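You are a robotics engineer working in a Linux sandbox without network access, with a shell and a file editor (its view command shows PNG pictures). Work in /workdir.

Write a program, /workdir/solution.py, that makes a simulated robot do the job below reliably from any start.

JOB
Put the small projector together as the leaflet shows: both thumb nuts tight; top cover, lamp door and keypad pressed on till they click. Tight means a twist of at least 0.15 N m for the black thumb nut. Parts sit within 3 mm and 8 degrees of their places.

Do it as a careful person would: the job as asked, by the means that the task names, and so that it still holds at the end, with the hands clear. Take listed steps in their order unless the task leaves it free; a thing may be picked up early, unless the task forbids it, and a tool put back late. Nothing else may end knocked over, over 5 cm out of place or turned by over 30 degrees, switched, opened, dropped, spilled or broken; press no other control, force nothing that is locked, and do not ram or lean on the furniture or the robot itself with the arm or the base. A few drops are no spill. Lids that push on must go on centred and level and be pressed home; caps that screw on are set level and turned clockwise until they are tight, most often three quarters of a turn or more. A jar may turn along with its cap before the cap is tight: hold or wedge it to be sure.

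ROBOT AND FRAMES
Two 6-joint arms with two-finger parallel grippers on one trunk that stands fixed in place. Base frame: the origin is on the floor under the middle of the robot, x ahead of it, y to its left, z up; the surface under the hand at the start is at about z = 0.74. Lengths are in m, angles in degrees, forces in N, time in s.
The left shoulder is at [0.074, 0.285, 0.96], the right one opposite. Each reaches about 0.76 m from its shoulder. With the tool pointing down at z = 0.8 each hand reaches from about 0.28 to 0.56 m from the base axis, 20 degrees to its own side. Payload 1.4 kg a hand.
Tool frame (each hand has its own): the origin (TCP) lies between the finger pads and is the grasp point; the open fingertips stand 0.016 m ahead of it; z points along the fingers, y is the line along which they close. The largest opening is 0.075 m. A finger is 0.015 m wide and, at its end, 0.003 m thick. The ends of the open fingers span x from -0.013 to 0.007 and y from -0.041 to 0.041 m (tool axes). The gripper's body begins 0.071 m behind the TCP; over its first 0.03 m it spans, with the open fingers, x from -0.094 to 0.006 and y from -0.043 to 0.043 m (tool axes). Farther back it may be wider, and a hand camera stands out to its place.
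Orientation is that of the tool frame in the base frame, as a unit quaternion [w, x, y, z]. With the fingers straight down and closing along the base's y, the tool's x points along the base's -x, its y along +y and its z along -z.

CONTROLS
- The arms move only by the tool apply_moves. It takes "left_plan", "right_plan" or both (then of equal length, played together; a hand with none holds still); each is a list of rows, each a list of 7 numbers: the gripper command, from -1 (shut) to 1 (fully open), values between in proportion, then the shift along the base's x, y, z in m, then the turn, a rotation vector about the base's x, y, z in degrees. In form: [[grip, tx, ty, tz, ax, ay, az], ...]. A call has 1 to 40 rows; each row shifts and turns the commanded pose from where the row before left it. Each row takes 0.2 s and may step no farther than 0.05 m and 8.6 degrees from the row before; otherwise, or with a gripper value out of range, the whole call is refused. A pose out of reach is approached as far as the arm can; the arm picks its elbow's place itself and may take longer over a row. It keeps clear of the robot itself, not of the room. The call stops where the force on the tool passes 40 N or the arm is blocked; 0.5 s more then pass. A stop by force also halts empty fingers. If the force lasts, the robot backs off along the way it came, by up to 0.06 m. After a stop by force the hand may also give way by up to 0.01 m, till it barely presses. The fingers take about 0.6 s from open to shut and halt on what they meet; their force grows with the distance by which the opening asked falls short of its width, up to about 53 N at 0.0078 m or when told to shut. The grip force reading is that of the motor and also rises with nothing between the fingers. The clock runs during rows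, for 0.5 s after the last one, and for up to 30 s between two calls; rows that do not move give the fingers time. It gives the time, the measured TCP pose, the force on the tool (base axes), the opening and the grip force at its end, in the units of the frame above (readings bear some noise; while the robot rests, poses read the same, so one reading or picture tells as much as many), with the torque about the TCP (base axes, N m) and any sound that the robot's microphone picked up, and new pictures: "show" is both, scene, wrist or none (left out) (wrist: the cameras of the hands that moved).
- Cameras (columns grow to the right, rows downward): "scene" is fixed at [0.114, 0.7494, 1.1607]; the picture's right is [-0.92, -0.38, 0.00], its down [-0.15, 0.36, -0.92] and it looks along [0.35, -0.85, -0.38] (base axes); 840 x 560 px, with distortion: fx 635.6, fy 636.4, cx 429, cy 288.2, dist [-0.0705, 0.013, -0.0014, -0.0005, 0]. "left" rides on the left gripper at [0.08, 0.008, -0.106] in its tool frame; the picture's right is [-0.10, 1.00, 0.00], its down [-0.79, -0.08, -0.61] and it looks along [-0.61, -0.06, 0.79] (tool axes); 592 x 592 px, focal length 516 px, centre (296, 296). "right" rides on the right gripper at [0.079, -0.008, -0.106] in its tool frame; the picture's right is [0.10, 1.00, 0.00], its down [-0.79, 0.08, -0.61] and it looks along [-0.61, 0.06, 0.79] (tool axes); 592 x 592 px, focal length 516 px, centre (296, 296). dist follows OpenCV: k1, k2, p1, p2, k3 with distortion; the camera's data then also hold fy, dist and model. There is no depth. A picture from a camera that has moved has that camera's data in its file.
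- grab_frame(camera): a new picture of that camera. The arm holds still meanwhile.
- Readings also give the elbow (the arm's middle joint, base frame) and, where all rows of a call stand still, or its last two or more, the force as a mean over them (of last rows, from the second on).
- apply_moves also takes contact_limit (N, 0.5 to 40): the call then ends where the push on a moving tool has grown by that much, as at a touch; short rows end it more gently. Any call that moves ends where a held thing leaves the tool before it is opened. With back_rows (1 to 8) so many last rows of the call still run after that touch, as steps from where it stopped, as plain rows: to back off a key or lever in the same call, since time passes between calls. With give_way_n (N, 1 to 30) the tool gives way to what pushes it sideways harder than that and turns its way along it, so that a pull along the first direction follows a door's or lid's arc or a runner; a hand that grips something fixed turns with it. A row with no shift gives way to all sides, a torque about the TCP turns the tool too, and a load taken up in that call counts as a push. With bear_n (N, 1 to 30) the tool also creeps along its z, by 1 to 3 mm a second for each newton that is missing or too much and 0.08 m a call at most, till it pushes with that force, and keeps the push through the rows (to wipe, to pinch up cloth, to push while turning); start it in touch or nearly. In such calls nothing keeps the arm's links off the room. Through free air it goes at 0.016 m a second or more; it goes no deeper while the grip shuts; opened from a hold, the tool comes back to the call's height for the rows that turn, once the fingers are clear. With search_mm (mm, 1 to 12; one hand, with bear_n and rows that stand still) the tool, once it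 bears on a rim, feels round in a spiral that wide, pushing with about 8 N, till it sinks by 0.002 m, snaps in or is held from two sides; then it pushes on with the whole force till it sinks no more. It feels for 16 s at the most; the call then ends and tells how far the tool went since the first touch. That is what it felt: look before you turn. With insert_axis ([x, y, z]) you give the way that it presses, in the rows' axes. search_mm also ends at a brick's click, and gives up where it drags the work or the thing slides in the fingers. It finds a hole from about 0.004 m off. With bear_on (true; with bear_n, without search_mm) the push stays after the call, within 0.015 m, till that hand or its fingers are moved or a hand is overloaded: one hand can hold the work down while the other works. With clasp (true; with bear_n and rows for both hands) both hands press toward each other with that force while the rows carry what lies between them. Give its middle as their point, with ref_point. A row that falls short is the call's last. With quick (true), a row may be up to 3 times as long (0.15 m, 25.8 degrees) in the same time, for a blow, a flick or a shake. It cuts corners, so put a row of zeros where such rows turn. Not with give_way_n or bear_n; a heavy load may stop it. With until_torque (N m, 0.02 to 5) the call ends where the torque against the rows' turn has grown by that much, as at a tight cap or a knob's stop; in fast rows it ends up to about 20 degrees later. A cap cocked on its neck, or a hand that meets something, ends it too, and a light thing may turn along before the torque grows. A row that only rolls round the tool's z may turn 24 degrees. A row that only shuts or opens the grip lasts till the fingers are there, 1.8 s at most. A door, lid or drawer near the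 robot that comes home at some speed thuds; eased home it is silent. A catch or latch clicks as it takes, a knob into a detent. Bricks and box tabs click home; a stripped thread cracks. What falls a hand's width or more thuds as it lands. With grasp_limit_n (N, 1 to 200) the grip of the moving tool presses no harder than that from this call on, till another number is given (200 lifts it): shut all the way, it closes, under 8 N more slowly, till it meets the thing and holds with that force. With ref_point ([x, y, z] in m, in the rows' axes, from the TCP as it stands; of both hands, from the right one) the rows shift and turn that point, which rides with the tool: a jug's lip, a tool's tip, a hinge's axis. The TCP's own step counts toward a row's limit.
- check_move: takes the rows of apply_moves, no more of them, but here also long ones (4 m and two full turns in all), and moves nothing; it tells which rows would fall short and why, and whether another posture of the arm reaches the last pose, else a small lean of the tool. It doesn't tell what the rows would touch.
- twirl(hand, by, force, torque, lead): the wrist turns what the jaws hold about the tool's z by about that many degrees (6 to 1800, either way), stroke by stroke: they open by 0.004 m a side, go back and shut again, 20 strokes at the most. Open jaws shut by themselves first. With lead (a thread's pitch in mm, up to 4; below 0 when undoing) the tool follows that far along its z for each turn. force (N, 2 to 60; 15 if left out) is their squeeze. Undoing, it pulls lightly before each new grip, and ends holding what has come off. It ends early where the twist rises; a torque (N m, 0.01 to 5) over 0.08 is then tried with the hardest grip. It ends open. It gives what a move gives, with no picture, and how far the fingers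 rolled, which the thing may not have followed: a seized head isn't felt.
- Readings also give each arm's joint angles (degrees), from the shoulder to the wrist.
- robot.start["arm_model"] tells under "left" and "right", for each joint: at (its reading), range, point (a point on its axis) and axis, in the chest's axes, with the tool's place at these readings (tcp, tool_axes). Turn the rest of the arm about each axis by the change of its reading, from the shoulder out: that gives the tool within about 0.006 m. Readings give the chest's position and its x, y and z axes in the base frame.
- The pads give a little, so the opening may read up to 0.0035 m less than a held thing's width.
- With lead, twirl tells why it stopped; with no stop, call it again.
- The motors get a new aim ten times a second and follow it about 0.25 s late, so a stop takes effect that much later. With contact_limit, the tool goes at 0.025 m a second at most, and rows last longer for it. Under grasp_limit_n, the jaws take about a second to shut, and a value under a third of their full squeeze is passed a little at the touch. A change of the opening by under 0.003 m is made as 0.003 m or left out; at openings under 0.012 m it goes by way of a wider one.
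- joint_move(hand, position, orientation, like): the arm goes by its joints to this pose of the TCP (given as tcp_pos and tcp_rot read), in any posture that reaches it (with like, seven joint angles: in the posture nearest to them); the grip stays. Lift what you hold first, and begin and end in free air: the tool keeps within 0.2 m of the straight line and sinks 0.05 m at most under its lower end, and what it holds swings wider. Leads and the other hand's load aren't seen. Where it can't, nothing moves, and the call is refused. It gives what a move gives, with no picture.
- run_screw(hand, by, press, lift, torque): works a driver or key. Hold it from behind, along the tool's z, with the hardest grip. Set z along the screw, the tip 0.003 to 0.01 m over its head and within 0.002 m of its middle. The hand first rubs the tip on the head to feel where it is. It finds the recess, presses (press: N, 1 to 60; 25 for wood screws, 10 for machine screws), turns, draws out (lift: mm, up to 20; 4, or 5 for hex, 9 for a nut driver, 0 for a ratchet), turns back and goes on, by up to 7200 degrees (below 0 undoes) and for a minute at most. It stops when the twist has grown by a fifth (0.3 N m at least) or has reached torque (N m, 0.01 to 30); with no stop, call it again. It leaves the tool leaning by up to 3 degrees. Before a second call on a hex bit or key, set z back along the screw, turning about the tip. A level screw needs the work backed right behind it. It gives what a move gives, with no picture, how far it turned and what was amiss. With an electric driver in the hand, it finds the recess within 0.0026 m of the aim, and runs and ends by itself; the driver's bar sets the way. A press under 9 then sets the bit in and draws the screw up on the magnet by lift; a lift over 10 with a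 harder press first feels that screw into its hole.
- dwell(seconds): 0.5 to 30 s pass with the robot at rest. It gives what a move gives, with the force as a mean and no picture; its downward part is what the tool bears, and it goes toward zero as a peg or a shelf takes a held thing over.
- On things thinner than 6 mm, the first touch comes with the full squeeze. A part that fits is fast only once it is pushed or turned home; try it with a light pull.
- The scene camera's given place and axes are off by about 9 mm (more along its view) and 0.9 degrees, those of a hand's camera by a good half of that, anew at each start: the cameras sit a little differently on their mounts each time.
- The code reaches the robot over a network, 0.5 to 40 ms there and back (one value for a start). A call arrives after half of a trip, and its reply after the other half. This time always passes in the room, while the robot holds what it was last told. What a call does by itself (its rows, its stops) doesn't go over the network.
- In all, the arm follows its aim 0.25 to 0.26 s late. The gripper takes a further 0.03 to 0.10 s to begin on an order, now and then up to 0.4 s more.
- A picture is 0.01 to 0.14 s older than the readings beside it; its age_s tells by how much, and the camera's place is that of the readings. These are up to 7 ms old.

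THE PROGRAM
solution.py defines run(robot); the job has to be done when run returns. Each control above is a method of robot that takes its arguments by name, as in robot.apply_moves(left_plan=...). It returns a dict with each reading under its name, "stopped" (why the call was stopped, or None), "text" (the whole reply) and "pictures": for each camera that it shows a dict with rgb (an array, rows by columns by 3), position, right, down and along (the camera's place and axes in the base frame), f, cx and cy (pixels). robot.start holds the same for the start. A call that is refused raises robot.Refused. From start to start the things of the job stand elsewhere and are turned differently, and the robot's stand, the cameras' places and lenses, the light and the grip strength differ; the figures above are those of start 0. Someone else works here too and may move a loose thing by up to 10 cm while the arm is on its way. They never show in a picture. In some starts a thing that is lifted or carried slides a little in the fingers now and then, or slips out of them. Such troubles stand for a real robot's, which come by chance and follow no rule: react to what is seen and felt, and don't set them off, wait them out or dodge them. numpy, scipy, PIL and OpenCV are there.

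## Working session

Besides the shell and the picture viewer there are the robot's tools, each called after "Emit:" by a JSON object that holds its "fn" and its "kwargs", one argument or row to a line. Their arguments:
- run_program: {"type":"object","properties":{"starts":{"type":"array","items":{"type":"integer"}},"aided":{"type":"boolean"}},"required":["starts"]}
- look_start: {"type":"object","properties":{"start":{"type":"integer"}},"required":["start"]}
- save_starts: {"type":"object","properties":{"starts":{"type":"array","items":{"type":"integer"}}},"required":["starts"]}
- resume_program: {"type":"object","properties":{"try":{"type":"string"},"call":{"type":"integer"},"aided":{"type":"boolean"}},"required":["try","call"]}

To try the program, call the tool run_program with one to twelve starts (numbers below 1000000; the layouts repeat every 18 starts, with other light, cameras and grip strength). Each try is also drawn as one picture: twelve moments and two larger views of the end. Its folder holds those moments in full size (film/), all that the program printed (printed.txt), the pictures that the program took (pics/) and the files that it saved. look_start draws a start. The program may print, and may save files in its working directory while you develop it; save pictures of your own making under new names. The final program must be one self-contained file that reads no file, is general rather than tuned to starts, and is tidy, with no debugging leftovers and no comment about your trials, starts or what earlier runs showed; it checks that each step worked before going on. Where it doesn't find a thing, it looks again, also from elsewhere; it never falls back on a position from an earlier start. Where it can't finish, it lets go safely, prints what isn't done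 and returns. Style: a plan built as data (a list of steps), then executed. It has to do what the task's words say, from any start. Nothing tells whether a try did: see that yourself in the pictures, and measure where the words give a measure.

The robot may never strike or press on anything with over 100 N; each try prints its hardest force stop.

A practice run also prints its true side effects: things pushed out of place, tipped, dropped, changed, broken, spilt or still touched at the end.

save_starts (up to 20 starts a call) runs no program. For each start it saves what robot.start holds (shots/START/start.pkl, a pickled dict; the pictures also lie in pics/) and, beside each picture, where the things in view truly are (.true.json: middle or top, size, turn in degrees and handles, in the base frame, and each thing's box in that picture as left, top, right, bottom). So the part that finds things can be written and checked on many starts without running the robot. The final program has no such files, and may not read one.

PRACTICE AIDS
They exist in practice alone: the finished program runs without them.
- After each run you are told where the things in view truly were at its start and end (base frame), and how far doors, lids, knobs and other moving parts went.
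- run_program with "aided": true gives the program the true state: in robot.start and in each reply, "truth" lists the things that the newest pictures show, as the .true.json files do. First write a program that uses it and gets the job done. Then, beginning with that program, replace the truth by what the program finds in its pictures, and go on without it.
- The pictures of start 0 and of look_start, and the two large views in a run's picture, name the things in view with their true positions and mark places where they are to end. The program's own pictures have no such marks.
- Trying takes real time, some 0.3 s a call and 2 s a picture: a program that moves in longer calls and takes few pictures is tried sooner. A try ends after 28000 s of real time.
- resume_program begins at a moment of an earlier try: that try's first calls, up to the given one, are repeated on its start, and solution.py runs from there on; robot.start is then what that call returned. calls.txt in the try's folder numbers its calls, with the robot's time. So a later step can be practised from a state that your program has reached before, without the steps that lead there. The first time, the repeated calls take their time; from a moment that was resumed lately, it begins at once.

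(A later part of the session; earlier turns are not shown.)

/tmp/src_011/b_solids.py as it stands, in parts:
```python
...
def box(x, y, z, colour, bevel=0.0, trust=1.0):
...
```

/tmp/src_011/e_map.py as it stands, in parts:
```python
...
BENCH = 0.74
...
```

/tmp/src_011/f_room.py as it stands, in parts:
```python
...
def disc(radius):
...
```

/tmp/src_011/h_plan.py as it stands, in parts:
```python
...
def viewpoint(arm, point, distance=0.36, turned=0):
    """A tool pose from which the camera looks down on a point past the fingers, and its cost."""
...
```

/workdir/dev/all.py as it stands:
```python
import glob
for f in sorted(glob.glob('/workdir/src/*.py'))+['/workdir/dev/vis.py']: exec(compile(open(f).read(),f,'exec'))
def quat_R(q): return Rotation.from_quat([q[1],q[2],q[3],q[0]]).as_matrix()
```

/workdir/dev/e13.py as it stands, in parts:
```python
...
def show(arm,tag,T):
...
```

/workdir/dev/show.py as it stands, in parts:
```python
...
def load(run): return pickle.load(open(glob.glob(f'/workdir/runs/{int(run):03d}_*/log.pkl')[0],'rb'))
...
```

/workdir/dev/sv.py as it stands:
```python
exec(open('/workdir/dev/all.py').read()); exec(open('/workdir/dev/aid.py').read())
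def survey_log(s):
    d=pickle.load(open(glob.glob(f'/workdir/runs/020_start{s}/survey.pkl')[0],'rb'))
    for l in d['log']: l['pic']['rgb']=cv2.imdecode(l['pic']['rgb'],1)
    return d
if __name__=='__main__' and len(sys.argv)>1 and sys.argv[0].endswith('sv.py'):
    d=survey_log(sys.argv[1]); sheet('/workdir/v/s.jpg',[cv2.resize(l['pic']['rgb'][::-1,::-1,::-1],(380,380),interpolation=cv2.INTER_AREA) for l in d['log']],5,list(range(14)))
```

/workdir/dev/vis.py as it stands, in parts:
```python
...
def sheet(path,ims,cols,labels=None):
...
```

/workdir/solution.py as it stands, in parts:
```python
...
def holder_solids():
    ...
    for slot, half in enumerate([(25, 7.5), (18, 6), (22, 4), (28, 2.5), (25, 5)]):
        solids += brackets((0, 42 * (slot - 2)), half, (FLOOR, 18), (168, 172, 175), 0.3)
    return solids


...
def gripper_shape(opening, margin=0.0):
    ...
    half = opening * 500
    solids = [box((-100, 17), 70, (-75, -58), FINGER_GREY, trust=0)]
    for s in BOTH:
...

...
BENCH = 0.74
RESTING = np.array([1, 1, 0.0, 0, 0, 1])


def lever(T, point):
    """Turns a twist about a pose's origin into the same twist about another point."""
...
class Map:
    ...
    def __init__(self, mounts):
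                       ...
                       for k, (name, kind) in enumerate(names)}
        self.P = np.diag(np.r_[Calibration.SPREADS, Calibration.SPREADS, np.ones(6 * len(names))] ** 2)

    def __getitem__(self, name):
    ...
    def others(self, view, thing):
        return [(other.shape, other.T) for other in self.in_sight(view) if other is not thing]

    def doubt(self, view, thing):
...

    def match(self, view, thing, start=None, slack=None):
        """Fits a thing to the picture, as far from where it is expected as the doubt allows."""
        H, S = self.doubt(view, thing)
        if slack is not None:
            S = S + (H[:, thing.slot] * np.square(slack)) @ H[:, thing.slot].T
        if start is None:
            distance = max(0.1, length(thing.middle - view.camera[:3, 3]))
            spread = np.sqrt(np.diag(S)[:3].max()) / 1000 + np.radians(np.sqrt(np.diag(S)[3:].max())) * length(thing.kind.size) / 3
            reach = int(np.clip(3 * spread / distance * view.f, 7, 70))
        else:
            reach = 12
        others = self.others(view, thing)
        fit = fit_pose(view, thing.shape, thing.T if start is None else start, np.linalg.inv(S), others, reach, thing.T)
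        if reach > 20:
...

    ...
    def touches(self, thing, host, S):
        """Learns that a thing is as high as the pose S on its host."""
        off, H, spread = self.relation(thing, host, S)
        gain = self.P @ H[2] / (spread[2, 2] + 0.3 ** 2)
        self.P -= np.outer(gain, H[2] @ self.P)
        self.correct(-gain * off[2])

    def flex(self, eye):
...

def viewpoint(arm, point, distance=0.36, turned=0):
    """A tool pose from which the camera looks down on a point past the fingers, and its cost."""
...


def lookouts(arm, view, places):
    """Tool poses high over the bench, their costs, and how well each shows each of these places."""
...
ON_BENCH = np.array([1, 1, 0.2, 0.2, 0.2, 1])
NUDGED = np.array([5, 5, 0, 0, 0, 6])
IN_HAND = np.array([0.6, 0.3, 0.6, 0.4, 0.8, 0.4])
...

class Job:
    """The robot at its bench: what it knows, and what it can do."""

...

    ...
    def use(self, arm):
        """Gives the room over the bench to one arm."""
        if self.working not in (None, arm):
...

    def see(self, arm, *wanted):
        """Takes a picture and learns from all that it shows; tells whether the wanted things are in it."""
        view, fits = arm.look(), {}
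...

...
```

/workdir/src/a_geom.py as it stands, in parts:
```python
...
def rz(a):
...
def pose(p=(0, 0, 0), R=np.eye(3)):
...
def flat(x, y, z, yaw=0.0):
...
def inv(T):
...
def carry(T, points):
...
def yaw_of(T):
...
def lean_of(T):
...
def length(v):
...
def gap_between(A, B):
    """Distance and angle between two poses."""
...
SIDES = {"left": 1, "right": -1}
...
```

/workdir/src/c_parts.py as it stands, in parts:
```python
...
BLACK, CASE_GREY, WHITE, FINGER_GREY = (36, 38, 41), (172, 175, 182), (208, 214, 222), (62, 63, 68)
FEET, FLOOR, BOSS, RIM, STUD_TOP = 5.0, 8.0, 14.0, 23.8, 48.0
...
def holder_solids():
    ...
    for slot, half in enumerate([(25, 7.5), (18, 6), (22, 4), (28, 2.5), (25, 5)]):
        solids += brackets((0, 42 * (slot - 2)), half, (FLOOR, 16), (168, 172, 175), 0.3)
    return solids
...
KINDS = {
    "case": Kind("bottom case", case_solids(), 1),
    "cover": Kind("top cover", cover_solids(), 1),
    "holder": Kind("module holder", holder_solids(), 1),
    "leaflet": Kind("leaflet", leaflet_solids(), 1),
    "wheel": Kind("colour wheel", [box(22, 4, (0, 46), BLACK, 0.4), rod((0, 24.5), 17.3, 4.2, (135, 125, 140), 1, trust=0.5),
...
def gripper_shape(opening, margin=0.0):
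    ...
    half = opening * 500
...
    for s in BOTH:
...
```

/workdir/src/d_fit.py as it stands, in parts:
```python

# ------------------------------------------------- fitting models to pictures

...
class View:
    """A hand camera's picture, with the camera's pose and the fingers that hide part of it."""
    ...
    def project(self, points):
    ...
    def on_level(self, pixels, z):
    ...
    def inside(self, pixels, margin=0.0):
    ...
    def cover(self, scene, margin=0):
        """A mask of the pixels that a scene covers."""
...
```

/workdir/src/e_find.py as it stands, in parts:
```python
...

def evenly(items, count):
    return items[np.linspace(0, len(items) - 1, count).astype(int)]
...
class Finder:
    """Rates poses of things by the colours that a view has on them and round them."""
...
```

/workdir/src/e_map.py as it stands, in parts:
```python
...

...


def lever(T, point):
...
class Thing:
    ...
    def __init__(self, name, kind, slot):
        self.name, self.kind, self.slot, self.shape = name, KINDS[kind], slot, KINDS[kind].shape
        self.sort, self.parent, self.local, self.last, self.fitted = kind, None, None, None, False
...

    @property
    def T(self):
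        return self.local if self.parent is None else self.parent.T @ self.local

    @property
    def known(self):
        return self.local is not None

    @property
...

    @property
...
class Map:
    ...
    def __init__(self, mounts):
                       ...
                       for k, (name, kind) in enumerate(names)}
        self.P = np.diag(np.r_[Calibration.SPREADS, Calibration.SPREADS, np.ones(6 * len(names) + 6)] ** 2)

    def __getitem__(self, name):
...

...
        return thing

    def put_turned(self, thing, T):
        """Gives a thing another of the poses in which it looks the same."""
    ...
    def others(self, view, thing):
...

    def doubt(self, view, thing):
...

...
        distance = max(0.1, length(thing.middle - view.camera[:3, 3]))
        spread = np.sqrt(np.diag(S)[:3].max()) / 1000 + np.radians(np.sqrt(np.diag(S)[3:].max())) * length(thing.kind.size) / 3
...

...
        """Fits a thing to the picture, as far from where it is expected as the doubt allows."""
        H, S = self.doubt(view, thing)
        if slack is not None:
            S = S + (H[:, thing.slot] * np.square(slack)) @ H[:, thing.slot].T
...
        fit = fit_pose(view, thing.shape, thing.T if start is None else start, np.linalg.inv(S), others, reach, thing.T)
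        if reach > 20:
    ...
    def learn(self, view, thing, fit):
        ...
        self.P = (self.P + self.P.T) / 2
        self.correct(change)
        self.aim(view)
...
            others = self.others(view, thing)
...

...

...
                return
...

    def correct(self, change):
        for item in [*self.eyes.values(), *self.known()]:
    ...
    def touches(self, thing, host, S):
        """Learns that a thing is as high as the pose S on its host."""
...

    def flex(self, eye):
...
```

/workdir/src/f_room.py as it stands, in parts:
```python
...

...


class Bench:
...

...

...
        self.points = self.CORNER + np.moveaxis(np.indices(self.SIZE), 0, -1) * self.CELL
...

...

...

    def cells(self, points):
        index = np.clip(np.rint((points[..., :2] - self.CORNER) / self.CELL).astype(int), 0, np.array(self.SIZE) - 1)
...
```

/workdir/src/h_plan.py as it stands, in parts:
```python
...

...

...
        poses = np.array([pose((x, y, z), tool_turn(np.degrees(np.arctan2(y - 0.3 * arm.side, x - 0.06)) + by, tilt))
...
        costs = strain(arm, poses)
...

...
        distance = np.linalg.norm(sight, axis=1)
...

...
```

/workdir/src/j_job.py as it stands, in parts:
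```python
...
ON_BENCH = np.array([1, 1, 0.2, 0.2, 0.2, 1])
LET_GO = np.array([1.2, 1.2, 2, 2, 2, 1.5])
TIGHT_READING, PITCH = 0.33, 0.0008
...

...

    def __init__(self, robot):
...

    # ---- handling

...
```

View /workdir/v/s.jpg

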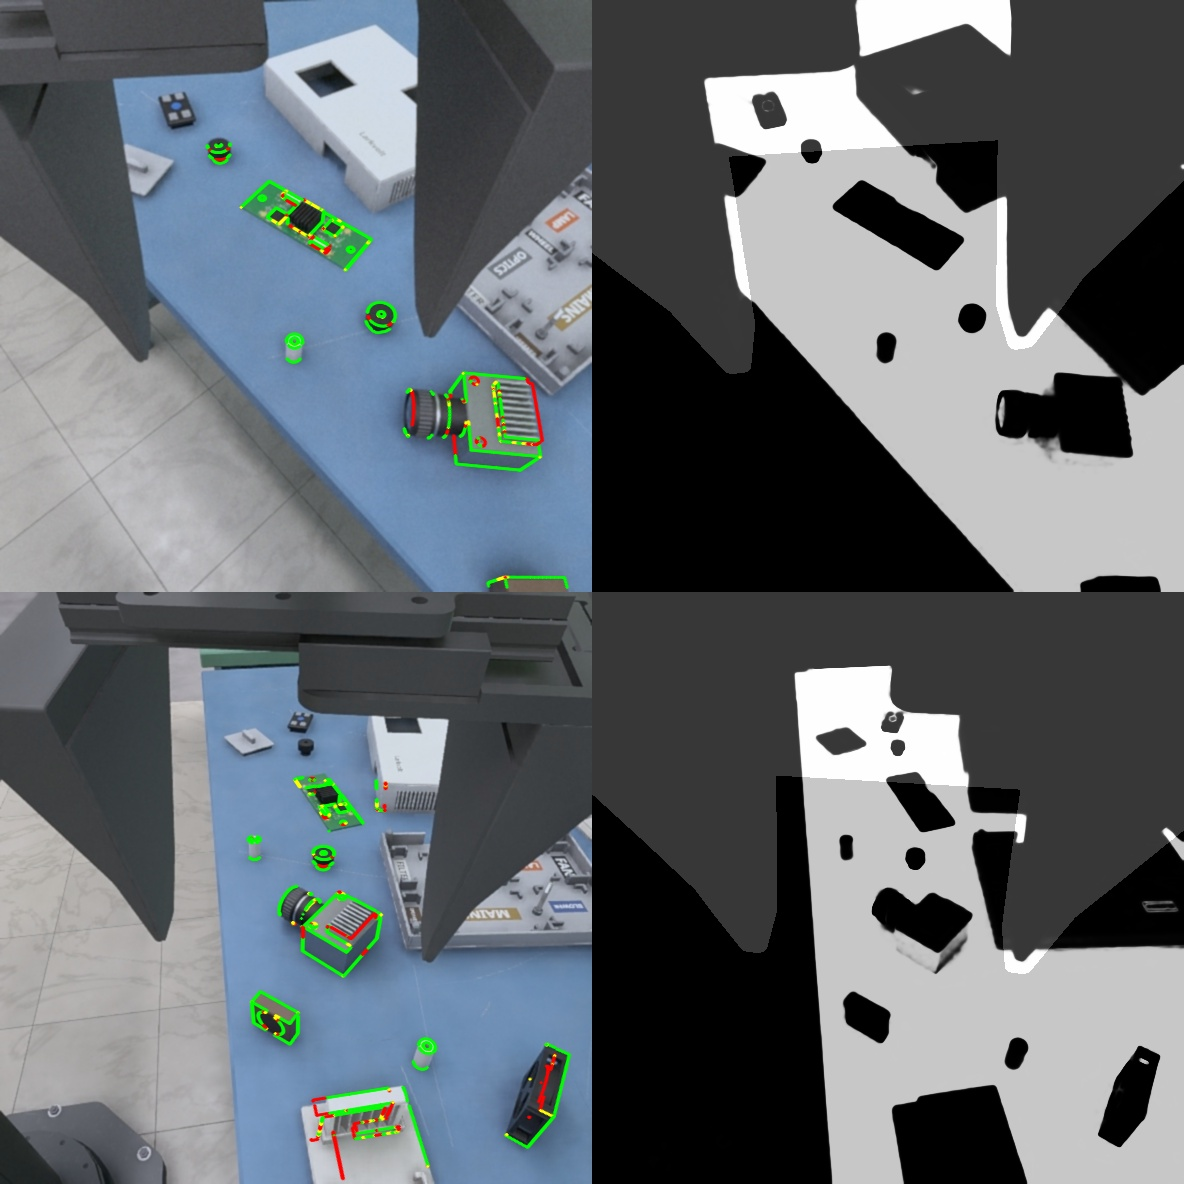

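```bash
cd /workdir
python - <<'P'
p='/workdir/src/c_parts.py'; s=open(p).read()
s=s.replace("solids = [box((-100, 17), 70, (-75, -58), FINGER_GREY, trust=0)]","solids = [box((-100, 17), 70, (-80, -68), FINGER_GREY, trust=0)]")
s=s.replace("half, (FLOOR, 18), (168, 172, 175), 0.3)","half, (FLOOR, 16), (168, 172, 175), 0.3)")
open(p,'w').write(s)

p='/workdir/src/e_map.py'; s=open(p).read()
s=s.replace('''

RESTING = np.array([1, 1, 0.0, 0, 0, 1])
''','''
TWO_FACED = ("fan", "cover", "case")
HALF_TURN = flat(0, 0, 0, 180)
''')
s=s.replace('''        self.sort, self.parent, self.local, self.last, self.fitted = kind, None, None, None, False
''','''        self.sort, self.parent, self.local, self.last, self.fitted = kind, None, None, None, False
        self.merit, self.facing, self.grounded = 0.0, 0.0, True
''')
s=s.replace('''    @property
    def middle(self):
        return carry(self.T, self.kind.middle)
''','''    @property
    def certain(self):
        """Whether it is known, and also which way round it stands."""
        return self.known and (self.sort not in TWO_FACED or self.facing > 0.03)

    @property
    def middle(self):
        return carry(self.T, self.kind.middle)

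    def forget(self):
        self.last = self.middle if self.known else self.last
        self.parent, self.local, self.fitted, self.merit, self.facing = None, None, False, 0.0, 0.0
''')
s=s.replace('''np.ones(6 * len(names))] ** 2)
''','''np.ones(6 * len(names) + 6)] ** 2)
''')
s=s.replace('''    def put_turned(self, thing, T):''','''    def trial(self, kind, T, spreads):
        """A thing that is only supposed, to be tried against a picture."""
        thing = Thing(kind, kind, slice(len(self.P) - 6, len(self.P)))
        self.put(thing, T, spreads)
        return thing

    def put_turned(self, thing, T):''')
s=s.replace('''        return [(other.shape, other.T) for other in self.in_sight(view) if other is not thing]
''','''        return [(other.shape, other.T) for other in self.in_sight(view) if other is not thing and other.sort != "leaflet"]
''')
s=s.replace('''    def match(self, view, thing, start=None, slack=None):
        """Fits a thing to the picture, as far from where it is expected as the doubt allows."""
        H, S = self.doubt(view, thing)
        if slack is not None:
            S = S + (H[:, thing.slot] * np.square(slack)) @ H[:, thing.slot].T
        if start is None:
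            distance = max(0.1, length(thing.middle - view.camera[:3, 3]))
            spread = np.sqrt(np.diag(S)[:3].max()) / 1000 + np.radians(np.sqrt(np.diag(S)[3:].max())) * length(thing.kind.size) / 3
            reach = int(np.clip(3 * spread / distance * view.f, 7, 70))
        else:
            reach = 12
        others = self.others(view, thing)
''','''    def reach(self, view, thing, S):
        """How many pixels from where it is expected a thing with this covariance may show."""
        distance = max(0.1, length(thing.middle - view.camera[:3, 3]))
        spread = np.sqrt(np.diag(S)[:3].max()) / 1000 + np.radians(np.sqrt(np.diag(S)[3:].max())) * length(thing.kind.size) / 3
        return int(np.clip(3 * spread / distance * view.f, 7, 70))

    def match(self, view, thing, start=None, slack=None, others=None):
        """Fits a thing to the picture, as far from where it is expected as the doubt allows."""
        H, S = self.doubt(view, thing)
        if slack is not None:
            S = S + (H[:, thing.slot] * np.square(slack)) @ H[:, thing.slot].T
        reach = self.reach(view, thing, S) if start is None else 14
        others = self.others(view, thing) if others is None else others
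''')
s=s.replace('''        self.correct(change)
        self.aim(view)

''','''        self.correct(change)
        self.aim(view)
        if thing.sort in TWO_FACED and thing.parent is None and thing.facing < 0.2:
            others = self.others(view, thing)
            this, that = (resemblance(view, thing.shape, T, others) for T in (thing.T, thing.T @ HALF_TURN))
            thing.facing += (this[0] - that[0]) * this[1]
            if thing.facing < 0:
                self.put_turned(thing, thing.T @ HALF_TURN)
                thing.facing *= -1

    def measure(self, H, off, noise):
        """Learns that what the slopes H tell of, and what now is off by so much, is zero but for some noise."""
        gain = self.P @ H.T @ np.linalg.inv(H @ self.P @ H.T + np.diag(np.square(noise)))
        self.P -= gain @ H @ self.P
        self.correct(-gain @ off)

    def ground(self, thing):
        """Learns that a thing rests flat on the bench or on the holder, unless it stands across the holder's edge."""
        holder, corners, level = self["holder"], carry(thing.T, thing.shape.corners), BENCH
        if thing is not holder:
            feet = carry(inv(holder.T), corners[corners[:, 2] < corners[:, 2].min() + 0.0085])
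            beyond = (np.abs(feet[:, :2]) - holder.shape.high[:2]).max(1)
            if beyond.min() < 0.002 and beyond.max() > -0.002:
                return
            level += FLOOR / 1000 * (beyond.max() < 0)
        axis = max([*thing.T[:3, :3].T, *-thing.T[:3, :3].T], key=lambda axis: axis[2])
        lean = np.degrees(np.cross((0, 0, 1), axis))
        foot = thing.T[2, 3] + (axis[2] < thing.T[2, 2] + 0.5 or (thing.shape.corners @ thing.T[:3, :3].T @ axis).min() + 1) - 1
        self.measure(thing.slopes(len(self.P))[2:5], np.r_[(foot - level) * 1000, lean[:2]], (0.25, 0.2, 0.2))

''')
s=s.replace('''        foot = thing.T[2, 3] + (axis[2] < thing.T[2, 2] + 0.5 or (thing.shape.corners @ thing.T[:3, :3].T @ axis).min() + 1) - 1
''','''        foot = thing.T[2, 3] + ((corners - thing.T[:3, 3]) @ axis).min() * (lean_of(thing.T) > 45)
''')
s=s.replace('''        off, H, spread = self.relation(thing, host, S)
        gain = self.P @ H[2] / (spread[2, 2] + 0.3 ** 2)
        self.P -= np.outer(gain, H[2] @ self.P)
        self.correct(-gain * off[2])
''','''        off, H, _ = self.relation(thing, host, S)
        self.measure(H[2:], off[2:], [0.3])
''')
open(p,'w').write(s)

p='/workdir/src/f_room.py'; s=open(p).read()
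i=s.index('class Bench:')
s=s[:i]+'''def scene_view(picture):
    K = np.array([[picture["f"], 0, picture["cx"]], [0, picture.get("fy", picture["f"]), picture["cy"]], [0, 0, 1]])
    plain = K.copy()
    plain[1, 1] = picture["f"]
    rgb = cv2.undistort(np.asarray(picture["rgb"]), K, np.asarray(picture.get("dist", np.zeros(5)), float), None, plain)
    return View({**picture, "rgb": rgb}, camera_pose(picture))


class Bench:
    """A grid that tells where the bench may be, where things may stand on it, and where it is bare."""

    CELL, CORNER, SIZE = 0.004, np.array([0.16, -0.72]), (200, 360)
    COARSE = np.s_[3:180:6, 15:-15:6]

    def __init__(self, overview):
        self.points = self.CORNER + np.moveaxis(np.indices(self.SIZE), 0, -1) * self.CELL
        self.ground = np.dstack([self.points, np.full(self.SIZE, BENCH)]).reshape(-1, 3)
        self.places = self.ground.reshape(*self.SIZE, 3)[self.COARSE].reshape(-1, 3) + (0, 0, 0.01)
        self.votes = np.zeros((2, *self.SIZE))
        shown, bare = self.as_shown(overview, np.zeros(overview.size[::-1], bool))
        _, parts, stats, _ = cv2.connectedComponentsWithStats(cv2.morphologyEx(bare, cv2.MORPH_OPEN, disc(2)))
        outline = cv2.convexHull(cv2.findNonZero((parts == 1 + stats[1:, 4].argmax()).astype(np.uint8)))
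        hull = cv2.fillConvexPoly(np.zeros(self.SIZE, np.uint8), outline, 1)
        unseen = (1 - shown) * (np.arange(self.SIZE[0]) > outline[:, 0, 1].min())[:, None].astype(np.uint8)
        self.possible = cv2.dilate(hull | unseen, disc(10))
        taken = cv2.dilate(cv2.morphologyEx(hull & shown & (1 - bare), cv2.MORPH_OPEN, disc(1)), disc(6))
        self.promise = np.maximum(taken, 0.2 * cv2.dilate(hull | unseen, disc(4)))

    def as_shown(self, view, hidden):
        """The cells that a view shows, and those that it shows bare."""
        seen = carry(inv(view.camera), self.ground)
        pixels = view.pixels(seen)
        column, row = np.clip(np.rint(pixels), 0, np.array(view.size) - 1).astype(int).T
        shown = view.inside(pixels, 3) & (seen[:, 2] > 0.05) & ~hidden[row, column]
        return np.array([shown, shown & (view.bare[row, column] > 0.5)], np.uint8).reshape(2, *self.SIZE)

    def note(self, view, scene):
        self.votes += self.as_shown(view, view.hidden | view.cover(scene, 8))

    def cells(self, points):
        index = np.clip(np.rint((points[..., :2] - self.CORNER) / self.CELL).astype(int), 0, np.array(self.SIZE) - 1)
        return index[..., 0], index[..., 1]

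    def covered(self, scene):
        grid = np.zeros(self.SIZE, np.uint8)
        for shape, T in scene:
            x, y = self.cells(carry(T, shape.corners))
            cv2.fillConvexPoly(grid, cv2.convexHull(np.c_[y, x].astype(np.int32)), 1)
        return grid

    def room(self, scene=()):
        """For each cell, how far it is from the bench's edge and from these things."""
        bare = (self.votes[1] > 0.55 * self.votes[0]).astype(np.uint8)
        bare = np.where(self.votes[0] > 0, cv2.morphologyEx(bare, cv2.MORPH_CLOSE, disc(1)), cv2.morphologyEx(bare, cv2.MORPH_CLOSE, disc(12)))
        return cv2.distanceTransform(np.pad(bare & (1 - self.covered(scene)), 1), cv2.DIST_L2, 5)[1:-1, 1:-1] * self.CELL
'''
open(p,'w').write(s)

p='/workdir/src/h_plan.py'; s=open(p).read()
i=s.index('def viewpoint(arm')
s=s[:i]+'''class Lookouts:
    """Tool poses high over the bench, their costs, and how well each shows each place on the bench."""

    def __init__(self, arm, view, places):
        poses = np.array([pose((x, y, z), tool_turn(np.degrees(np.arctan2(y - 0.3 * arm.side, x - 0.06)) + by, tilt))
                          for x in np.arange(0.28, 0.64, 0.07) for y in np.arange(-0.15, 0.56, 0.07) * arm.side
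                          for z in (0.92, 1.0) for by in range(-90, 91, 30) for tilt in (-20, -5, 10, 25)])
        costs = strain(arm, poses)
        self.poses, self.costs, self.places = poses[costs < 2.5], costs[costs < 2.5], places
        self.view, self.to_camera = view, inv(arm.eye.fingers)
        self.blind = cv2.dilate(np.pad(view.hidden, 1, constant_values=1).astype(np.uint8), disc(30))[1:-1, 1:-1]
        self.shown = np.array([self.shown_from(T) for T in self.poses], np.float32)

    def shown_from(self, T):
        camera = T @ self.to_camera
        column, row = np.clip(self.view.pixels(carry(inv(camera), self.places)), 0, np.array(self.view.size) - 1).astype(int).T
        sight = self.places - camera[:3, 3]
        distance = np.linalg.norm(sight, axis=1)
        return ((1 - self.blind[row, column]) * np.clip((0.65 - distance) / 0.2, 0, 1)
                * np.clip((-sight[:, 2] / distance - 0.42) / 0.25, 0, 1))

    def best(self, T, interest):
        """The index of the lookout that shows the most of interest for the way to it from T, and that gain."""
        way = np.linalg.norm(self.poses[:, :3, 3] - T[:3, 3], axis=1) + 0.2 * np.linalg.norm(self.poses[:, :3, 0] - T[:3, 0], axis=1)
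        gains = self.shown @ interest / (1 + 0.1 * self.costs + 0.5 * way)
        return gains.argmax(), gains.max()
'''
open(p,'w').write(s)

p='/workdir/src/j_job.py'; s=open(p).read()
a=s.index('class Job:'); b=s.index('    # ---- handling')
s=s[:a]+'''class Job(Scout):
    """What the robot can do with the things on its bench."""

    def __init__(self, robot):
        super().__init__(robot)
        self.shunned, self.case_goal = [], None

'''+s[b:]
a=s.index('NUDGED ='); b=s.index('LET_GO =')
s=s[:a]+s[b:]
open(p,'w').write(s)
P
cat > src/i_scout.py <<'E'


# ---------------------------------------------------------------- looking

NUDGED = np.array([5, 5, 0, 0, 0, 6])
IN_HAND = np.array([0.6, 0.3, 0.6, 0.4, 0.8, 0.4])
SLID = np.array([5, 0.5, 5, 2, 9, 2])
LARGE = ("case", "cover", "holder")


def overlap(a, b):
    """Whether two things would take up the same room."""
    points = carry(inv(b.T) @ a.T, a.kind.middle + (box_points(a.shape, 0.01) - a.kind.middle) * 0.7)
    return any(np.all(points @ solid.normals.T < solid.offsets, 1).any() for solid in b.shape.solids) if b.sort == "holder" \
        else bool(np.all((points > b.shape.low) & (points < b.shape.high), 1).any())


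class Scout:
    """The robot at its bench: what it knows of it, and how it finds out more."""

    def __init__(self, robot):
        start = robot.start
        self.world = Map({hand: inv(tool_pose(start, hand)) @ camera_pose(start["pictures"][hand]) for hand in SIDES})
        self.arms = {hand: Arm(robot, hand, self.world) for hand in SIDES}
        self.overview = scene_view(start["pictures"]["scene"])
        self.robot, self.bench, self.working, self.lookouts = robot, Bench(self.overview), None, {}

    def park(self, arm):
        arm.travel(pose((0.3, 0.55 * arm.side, 0.96), tool_turn(40 * arm.side)), 0.93)

    def use(self, arm):
        """Gives the room over the bench to one arm."""
        if self.working not in (None, arm):
            self.park(self.working)
        self.working = arm

    def in_sight(self, arm):
        return sorted(self.world.in_sight(self.view), key=lambda thing: (thing is not arm.held, -length(thing.kind.size)))

    def see(self, arm, *wanted):
        """Takes a picture and learns from all that it shows; tells whether the wanted things are in it."""
        self.view, self.fits = view, fits = arm.look(), {}
        for thing in self.in_sight(arm):
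            if thing is arm.held:
                self.world.loosen(thing, IN_HAND)
            fits[thing] = self.world.observe(view, thing)
            if not fits[thing].good and (thing in wanted or thing is arm.held):
                fits[thing] = self.world.observe(view, thing, SLID if thing is arm.held else NUDGED)
        return all(thing in fits and fits[thing].good for thing in wanted)

    def confirm(self, arm, confirmed):
        """Adds to a set the things that the last picture shows just where they are taken to be."""
        world, view = self.world, self.view
        for thing in self.in_sight(arm):
            if thing not in confirmed and world.reach(view, thing, world.doubt(view, thing)[1]) < 24:
                fit = world.match(view, thing)
                if fit.count >= 30 and fit.surprise < 35 and fit.share >= (0.72 if thing.merit else 0.5):
                    world.learn(view, thing, fit)
                    confirmed.add(thing)

    def try_out(self, kind, T, others):
        """Fits a supposed thing to the last picture; returns it with its merit, which is zero for a poor fit."""
        spreads = (40, 40, 0.2, 0.2, 0.2, 12) if kind in LARGE else (40, 40, 5, 3.5, 3.5, 12)
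        thing = self.world.trial(kind, T, spreads)
        scene = [(other.shape, other.T) for other in others]
        fit = self.world.match(self.view, thing, T, others=scene)
        if fit.count >= 40 and fit.share > 0.68 and fit.surprise < 25:
            agreed, shown = resemblance(self.view, thing.shape, fit.T, scene)
            thing.merit = fit.share * agreed * fit.count ** 0.2 * (agreed > 0.36 and shown > (0.35 if kind in LARGE else 0.6))
        thing.local, thing.due, thing.spreads = fit.T, T, spreads
        return thing

    def adopt(self, found, confirmed):
        """Enters a thing that was found into the map: as one that is known already, or in place of weaker claims."""
        world, view = self.world, self.view
        twins = [t for t in world.things.values() if t.sort == found.sort and t.parent is None and t not in confirmed]
        for thing in [t for t in twins if t.known]:
            turns = copies(thing.sort, found.T) if thing.sort not in TWO_FACED else (found.T, found.T @ HALF_TURN)
            fit = world.match(view, thing, min(turns, key=lambda T: gap_between(T, thing.T)[1]))
            if fit.surprise < 35 and fit.share > 0.6:
                break
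        else:
            rivals = [t for t in world.known() if t.sort != "leaflet" and t.parent is None and (overlap(found, t) and overlap(t, found) or t.sort != "holder" and found.sort != "holder" and (overlap(found, t) or overlap(t, found)))]
            thing = min(twins, key=lambda t: (t not in rivals, t.known, t.merit), default=None)
            if thing is None or any(t.known and (t.merit >= found.merit or t in confirmed) for t in rivals + [thing]):
                return
            for other in rivals + [thing]:
                other.forget()
            world.put(thing, pose((*found.T[:2, 3], found.due[2, 3]), rz(yaw_of(found.T @ inv(found.due))) @ found.due[:3, :3]), found.spreads)
            thing.grounded = found.sort in LARGE
            fit = world.match(view, thing, found.T)
        world.learn(view, thing, fit)
        thing.merit = max(thing.merit, found.merit)
        confirmed.add(thing)

    def scan(self, arm):
        """Takes a picture and enters into the map whatever it shows."""
        world, confirmed = self.world, set()
        self.view = view = arm.look()
        self.confirm(arm, confirmed)
        riding = [t for t in world.known() if t.parent is not None]
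        hidden = view.hidden | view.cover([(t.shape, t.T) for t in [*confirmed, *riding] if t.sort != "holder"], 2)
        pixels = np.indices(view.size[::-1])[::-1].reshape(2, -1).T
        finder = Finder(view, hidden, self.bench.possible[self.bench.cells(view.on_level(pixels, BENCH + 0.02))].reshape(hidden.shape) > 0)
        kinds = {t.sort for t in world.things.values() if t not in confirmed and t.parent is None} - {"leaflet"}
        found = [self.try_out(kind, T, confirmed) for kind in sorted(kinds)
                 for stance in range(len(stances(kind))) for _, T in finder.sightings(kind, stance)]
        before = view.camera
        for thing in sorted(found, key=lambda thing: -thing.merit):
            if thing.merit:
                moved = view.camera @ inv(before)
                due = pose((*carry(moved, thing.T[:3, 3])[:2], thing.due[2, 3]), rz(yaw_of(moved @ thing.T @ inv(thing.due))) @ thing.due[:3, :3])
                again = self.try_out(thing.sort, due, confirmed, moved @ thing.T)
                if again.merit:
                    self.adopt(again, confirmed)
        self.confirm(arm, confirmed)
        return view
E
```

```text
(no output)
```

```bash
cd /workdir; python - <<'P'
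p='/workdir/src/e_find.py'; s=open(p).read()
s=s.replace('''def evenly(items, count):''','''def at_rest(kind, T):
    """The pose near T in which a thing rests flat on the bench."""
    rest = max(stances(kind), key=lambda rest: rest[2, :3] @ T[2, :3])
    moved = T @ inv(rest)
    return flat(*moved[:2, 3], BENCH, yaw_of(moved)) @ rest


def evenly(items, count):''')
open(p,'w').write(s)
p='/workdir/src/i_scout.py'; s=open(p).read()
a=s.index('def overlap'); b=s.index('class Scout')
s=s[:a]+'''def overlap(*pair):
    """Whether two things would take up the same room."""
    small, large = sorted(pair, key=lambda thing: length(thing.kind.size))
    points = carry(inv(large.T) @ small.T, small.kind.middle + (box_points(small.shape, 0.01) - small.kind.middle) * 0.7)
    high = large.shape.solids[0].corners.max(0) if large.sort == "holder" else large.shape.high
    return bool(np.all((points > large.shape.low - (0, 0, 0.02)) & (points < high), 1).any())


def first_guess(kind):
    """Spreads of the pose of a thing that has just been found; a small one may stand on the holder."""
    return (40, 40, 0.2, 0.2, 0.2, 12) if kind in LARGE else (40, 40, 5, 3.5, 3.5, 12)


'''+s[b:]
a=s.index('    def try_out')
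s=s[:a]+'''    def try_out(self, kind, T, others):
        """Fits a supposed thing to the last picture; returns it with its merit, which is zero for a poor fit."""
        thing = self.world.trial(kind, at_rest(kind, T), first_guess(kind))
        scene = [(other.shape, other.T) for other in others]
        fit = self.world.match(self.view, thing, T, others=scene)
        if fit.count >= 40 and fit.share > 0.68 and fit.surprise < 25:
            agreed, shown = resemblance(self.view, thing.shape, fit.T, scene)
            thing.merit = fit.share * agreed * fit.count ** 0.2 * (agreed > 0.36 and shown > (0.35 if kind in LARGE else 0.6))
        thing.local = fit.T
        return thing

    def adopt(self, found, confirmed):
        """Enters a thing that was found into the map: as one that is known already, or in place of weaker claims."""
        world, view = self.world, self.view
        standing = [t for t in world.things.values() if t.parent is None and t.sort != "leaflet"]
        twins = [t for t in standing if t.sort == found.sort and t not in confirmed]
        turns = (found.T, found.T @ HALF_TURN) if found.sort in TWO_FACED else copies(found.sort, found.T)
        for thing in (t for t in twins if t.known):
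            fit = world.match(view, thing, min(turns, key=lambda T: gap_between(T, thing.T)[1]))
            if fit.surprise < 35 and fit.share > 0.6:
                break
        else:
            rivals = [t for t in standing if t.known and overlap(found, t)]
            thing = min(twins, key=lambda t: (t not in rivals, t.merit), default=None)
            if thing is None or any(t.merit >= found.merit or t in confirmed for t in rivals + [thing]):
                return
            for other in rivals + [thing]:
                other.forget()
            world.put(thing, at_rest(found.sort, found.T), first_guess(found.sort))
            thing.grounded = found.sort in LARGE
            fit = world.match(view, thing, found.T)
        world.learn(view, thing, fit)
        thing.merit = max(thing.merit, found.merit)
        confirmed.add(thing)

    def scan(self, arm):
        """Takes a picture and enters into the map whatever it shows; returns the things that it shows."""
        world, confirmed = self.world, set()
        self.view = view = arm.look()
        self.confirm(arm, confirmed)
        riding = [t for t in world.known() if t.parent is not None]
        hidden = view.hidden | view.cover([(t.shape, t.T) for t in [*confirmed, *riding] if t.sort != "holder"], 2)
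        pixels = np.indices(view.size[::-1])[::-1].reshape(2, -1).T
        on_bench = self.bench.possible[self.bench.cells(view.on_level(pixels, BENCH + 0.02))] > 0
        finder, before = Finder(view, hidden, on_bench.reshape(hidden.shape)), view.camera
        kinds = {t.sort for t in world.things.values() if t not in confirmed and t.parent is None} - {"leaflet"}
        found = [self.try_out(kind, T, confirmed) for kind in sorted(kinds)
                 for stance in range(len(stances(kind))) for _, T in finder.sightings(kind, stance)]
        for thing in sorted((thing for thing in found if thing.merit), key=lambda thing: -thing.merit):
            thing = self.try_out(thing.sort, view.camera @ inv(before) @ thing.T, confirmed)
            if thing.merit:
                self.adopt(thing, confirmed)
        self.confirm(arm, confirmed)
        return confirmed

    def search(self, interest, enough):
        """Looks wherever there is most of interest, till little is left and all things are found."""
        world, bench, views = self.world, self.bench, []
        interest = interest[bench.COARSE].ravel() * bench.possible[bench.COARSE].ravel()
        for _ in range(30):
            options = [(*spots.best(arm.T, interest), arm) for arm, spots in self.lookouts.items()
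                       if arm.held is None or arm.held.sort not in LARGE]
            index, gain, arm = max(options, key=lambda option: option[1] * (1.0 if option[2] is self.working else 0.45))
            if gain < enough and all(thing.certain for thing in world.things.values()):
                break
            spots = self.lookouts[arm]
            self.use(arm)
            arm.travel(spots.poses[index], 0.92)
            spots.costs[index] += 3
            shown = self.scan(arm)
            views.append(self.view)
            plain = self.view.bare > 0.5
            plain |= self.view.cover([(thing.shape, thing.T) for thing in shown if thing.certain and thing.sort != "holder"], 10)
            odd = bench.as_shown(self.view, self.view.hidden | plain)[0]
            odd = cv2.dilate(cv2.morphologyEx(odd, cv2.MORPH_OPEN, disc(1)), disc(5))[bench.COARSE].ravel()
            interest = interest * (1 - np.where(odd, 0.55, 0.95) * spots.shown_from(arm.T))
        for thing in world.known():
            if not thing.grounded and world["holder"].known:
                world.ground(thing)
                thing.grounded = True
        return views

    def find_leaflet(self):
        """The leaflet is too large for a hand's camera; it is placed from the overview, behind all the parts."""
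        view, leaflet = self.overview, self.world["leaflet"]
        pixels = np.indices(view.size[::-1])[::-1].reshape(2, -1).T
        near = self.bench.possible[self.bench.cells(view.on_level(pixels, BENCH + leaflet.kind.middle[2]))] > 0
        finder = Finder(view, np.zeros(view.size[::-1], bool), near.reshape(view.size[::-1]))
        return finder.sightings("leaflet", 0, 0.2)
'''
open(p,'w').write(s)
P
cat > dev/det2.py <<'E'
exec(open('/workdir/dev/sv.py').read().split("if __name__=='__main__' and")[0])
ims=[]
for s in sys.argv[1:]:
    class R: start=pickle.load(open(f'shots/{s}/start.pkl','rb'))
    t0=time.time(); j=Scout(R); v=j.overview; L=j.find_leaflet(); print(s,[(round(a,2),np.round(T[:2,3],3).tolist(),round(yaw_of(T))) for a,T in L],'%.1f'%(time.time()-t0))
    im=np.clip(v.rgb,0,255).astype(np.uint8)[:,:,::-1].copy(); im[v.bare>.5]//=np.array([1,1,3],np.uint8)
    if L: cv2.polylines(im,[cv2.convexHull(v.project(carry(max(L,key=lambda x:x[0])[1],KINDS['leaflet'].shape.corners)).astype(np.int32))],True,(0,0,255),2)
    b=j.bench; g=np.dstack([b.possible*90,b.promise*255,b.promise*0]).astype(np.uint8)[::-1,::-1]
    ims.append(np.vstack([cv2.resize(im,(360,240),interpolation=cv2.INTER_AREA),g]))
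sheet('v/s.jpg',ims,5,sys.argv[1:])
E
python dev/det2.py 0 1 3 6 8 9 13 14 16 100
```

```text
0 [(0.68, [0.628, -0.194], 1), (0.57, [0.796, -0.128], -115), (0.58, [0.652, -0.426], 31), (0.52, [0.823, -0.243], -80)] 0.4
1 [(0.59, [0.956, -0.155], -14), (0.58, [0.863, 0.359], -121), (0.55, [0.765, 0.109], 0), (0.54, [1.082, -0.063], -95)] 0.1
3 [(0.68, [0.791, -0.068], -3), (0.58, [0.933, -0.14], 110), (0.65, [0.72, -0.19], -3), (0.56, [0.871, -0.296], 127)] 0.1
6 [(0.73, [0.74, -0.113], 8), (0.64, [0.777, -0.225], 38), (0.61, [0.923, -0.141], 111), (0.54, [0.199, -0.285], 12)] 0.1
8 [(0.62, [0.717, 0.029], 5), (0.56, [0.672, 0.325], -147), (0.57, [0.82, 0.153], -118), (0.54, [0.919, 0.039], -83)] 0.1
9 [(0.7, [0.695, -0.271], -6), (0.57, [0.837, -0.149], -106), (0.57, [0.743, -0.622], 25), (0.52, [0.819, -0.325], -52)] 0.1
13 [(0.73, [0.804, -0.078], 3), (0.59, [0.921, -0.277], 84), (0.61, [0.882, -0.002], 11), (0.58, [0.989, -0.065], 93)] 0.1
14 [(0.66, [0.873, -0.071], 3), (0.56, [0.964, 0.051], -122), (0.56, [0.654, 0.184], 5), (0.55, [0.809, 0.278], -123)] 0.2
16 [(0.79, [0.798, -0.159], 5), (0.7, [0.939, 0.082], -83), (0.58, [0.908, -0.119], -57), (0.66, [0.924, -0.099], 93)] 0.4
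100 [(0.63, [0.703, 0.027], 7), (0.58, [0.768, 0.199], -118), (0.57, [0.491, 0.197], 24), (0.55, [0.879, 0.062], -84)] 0.1
```

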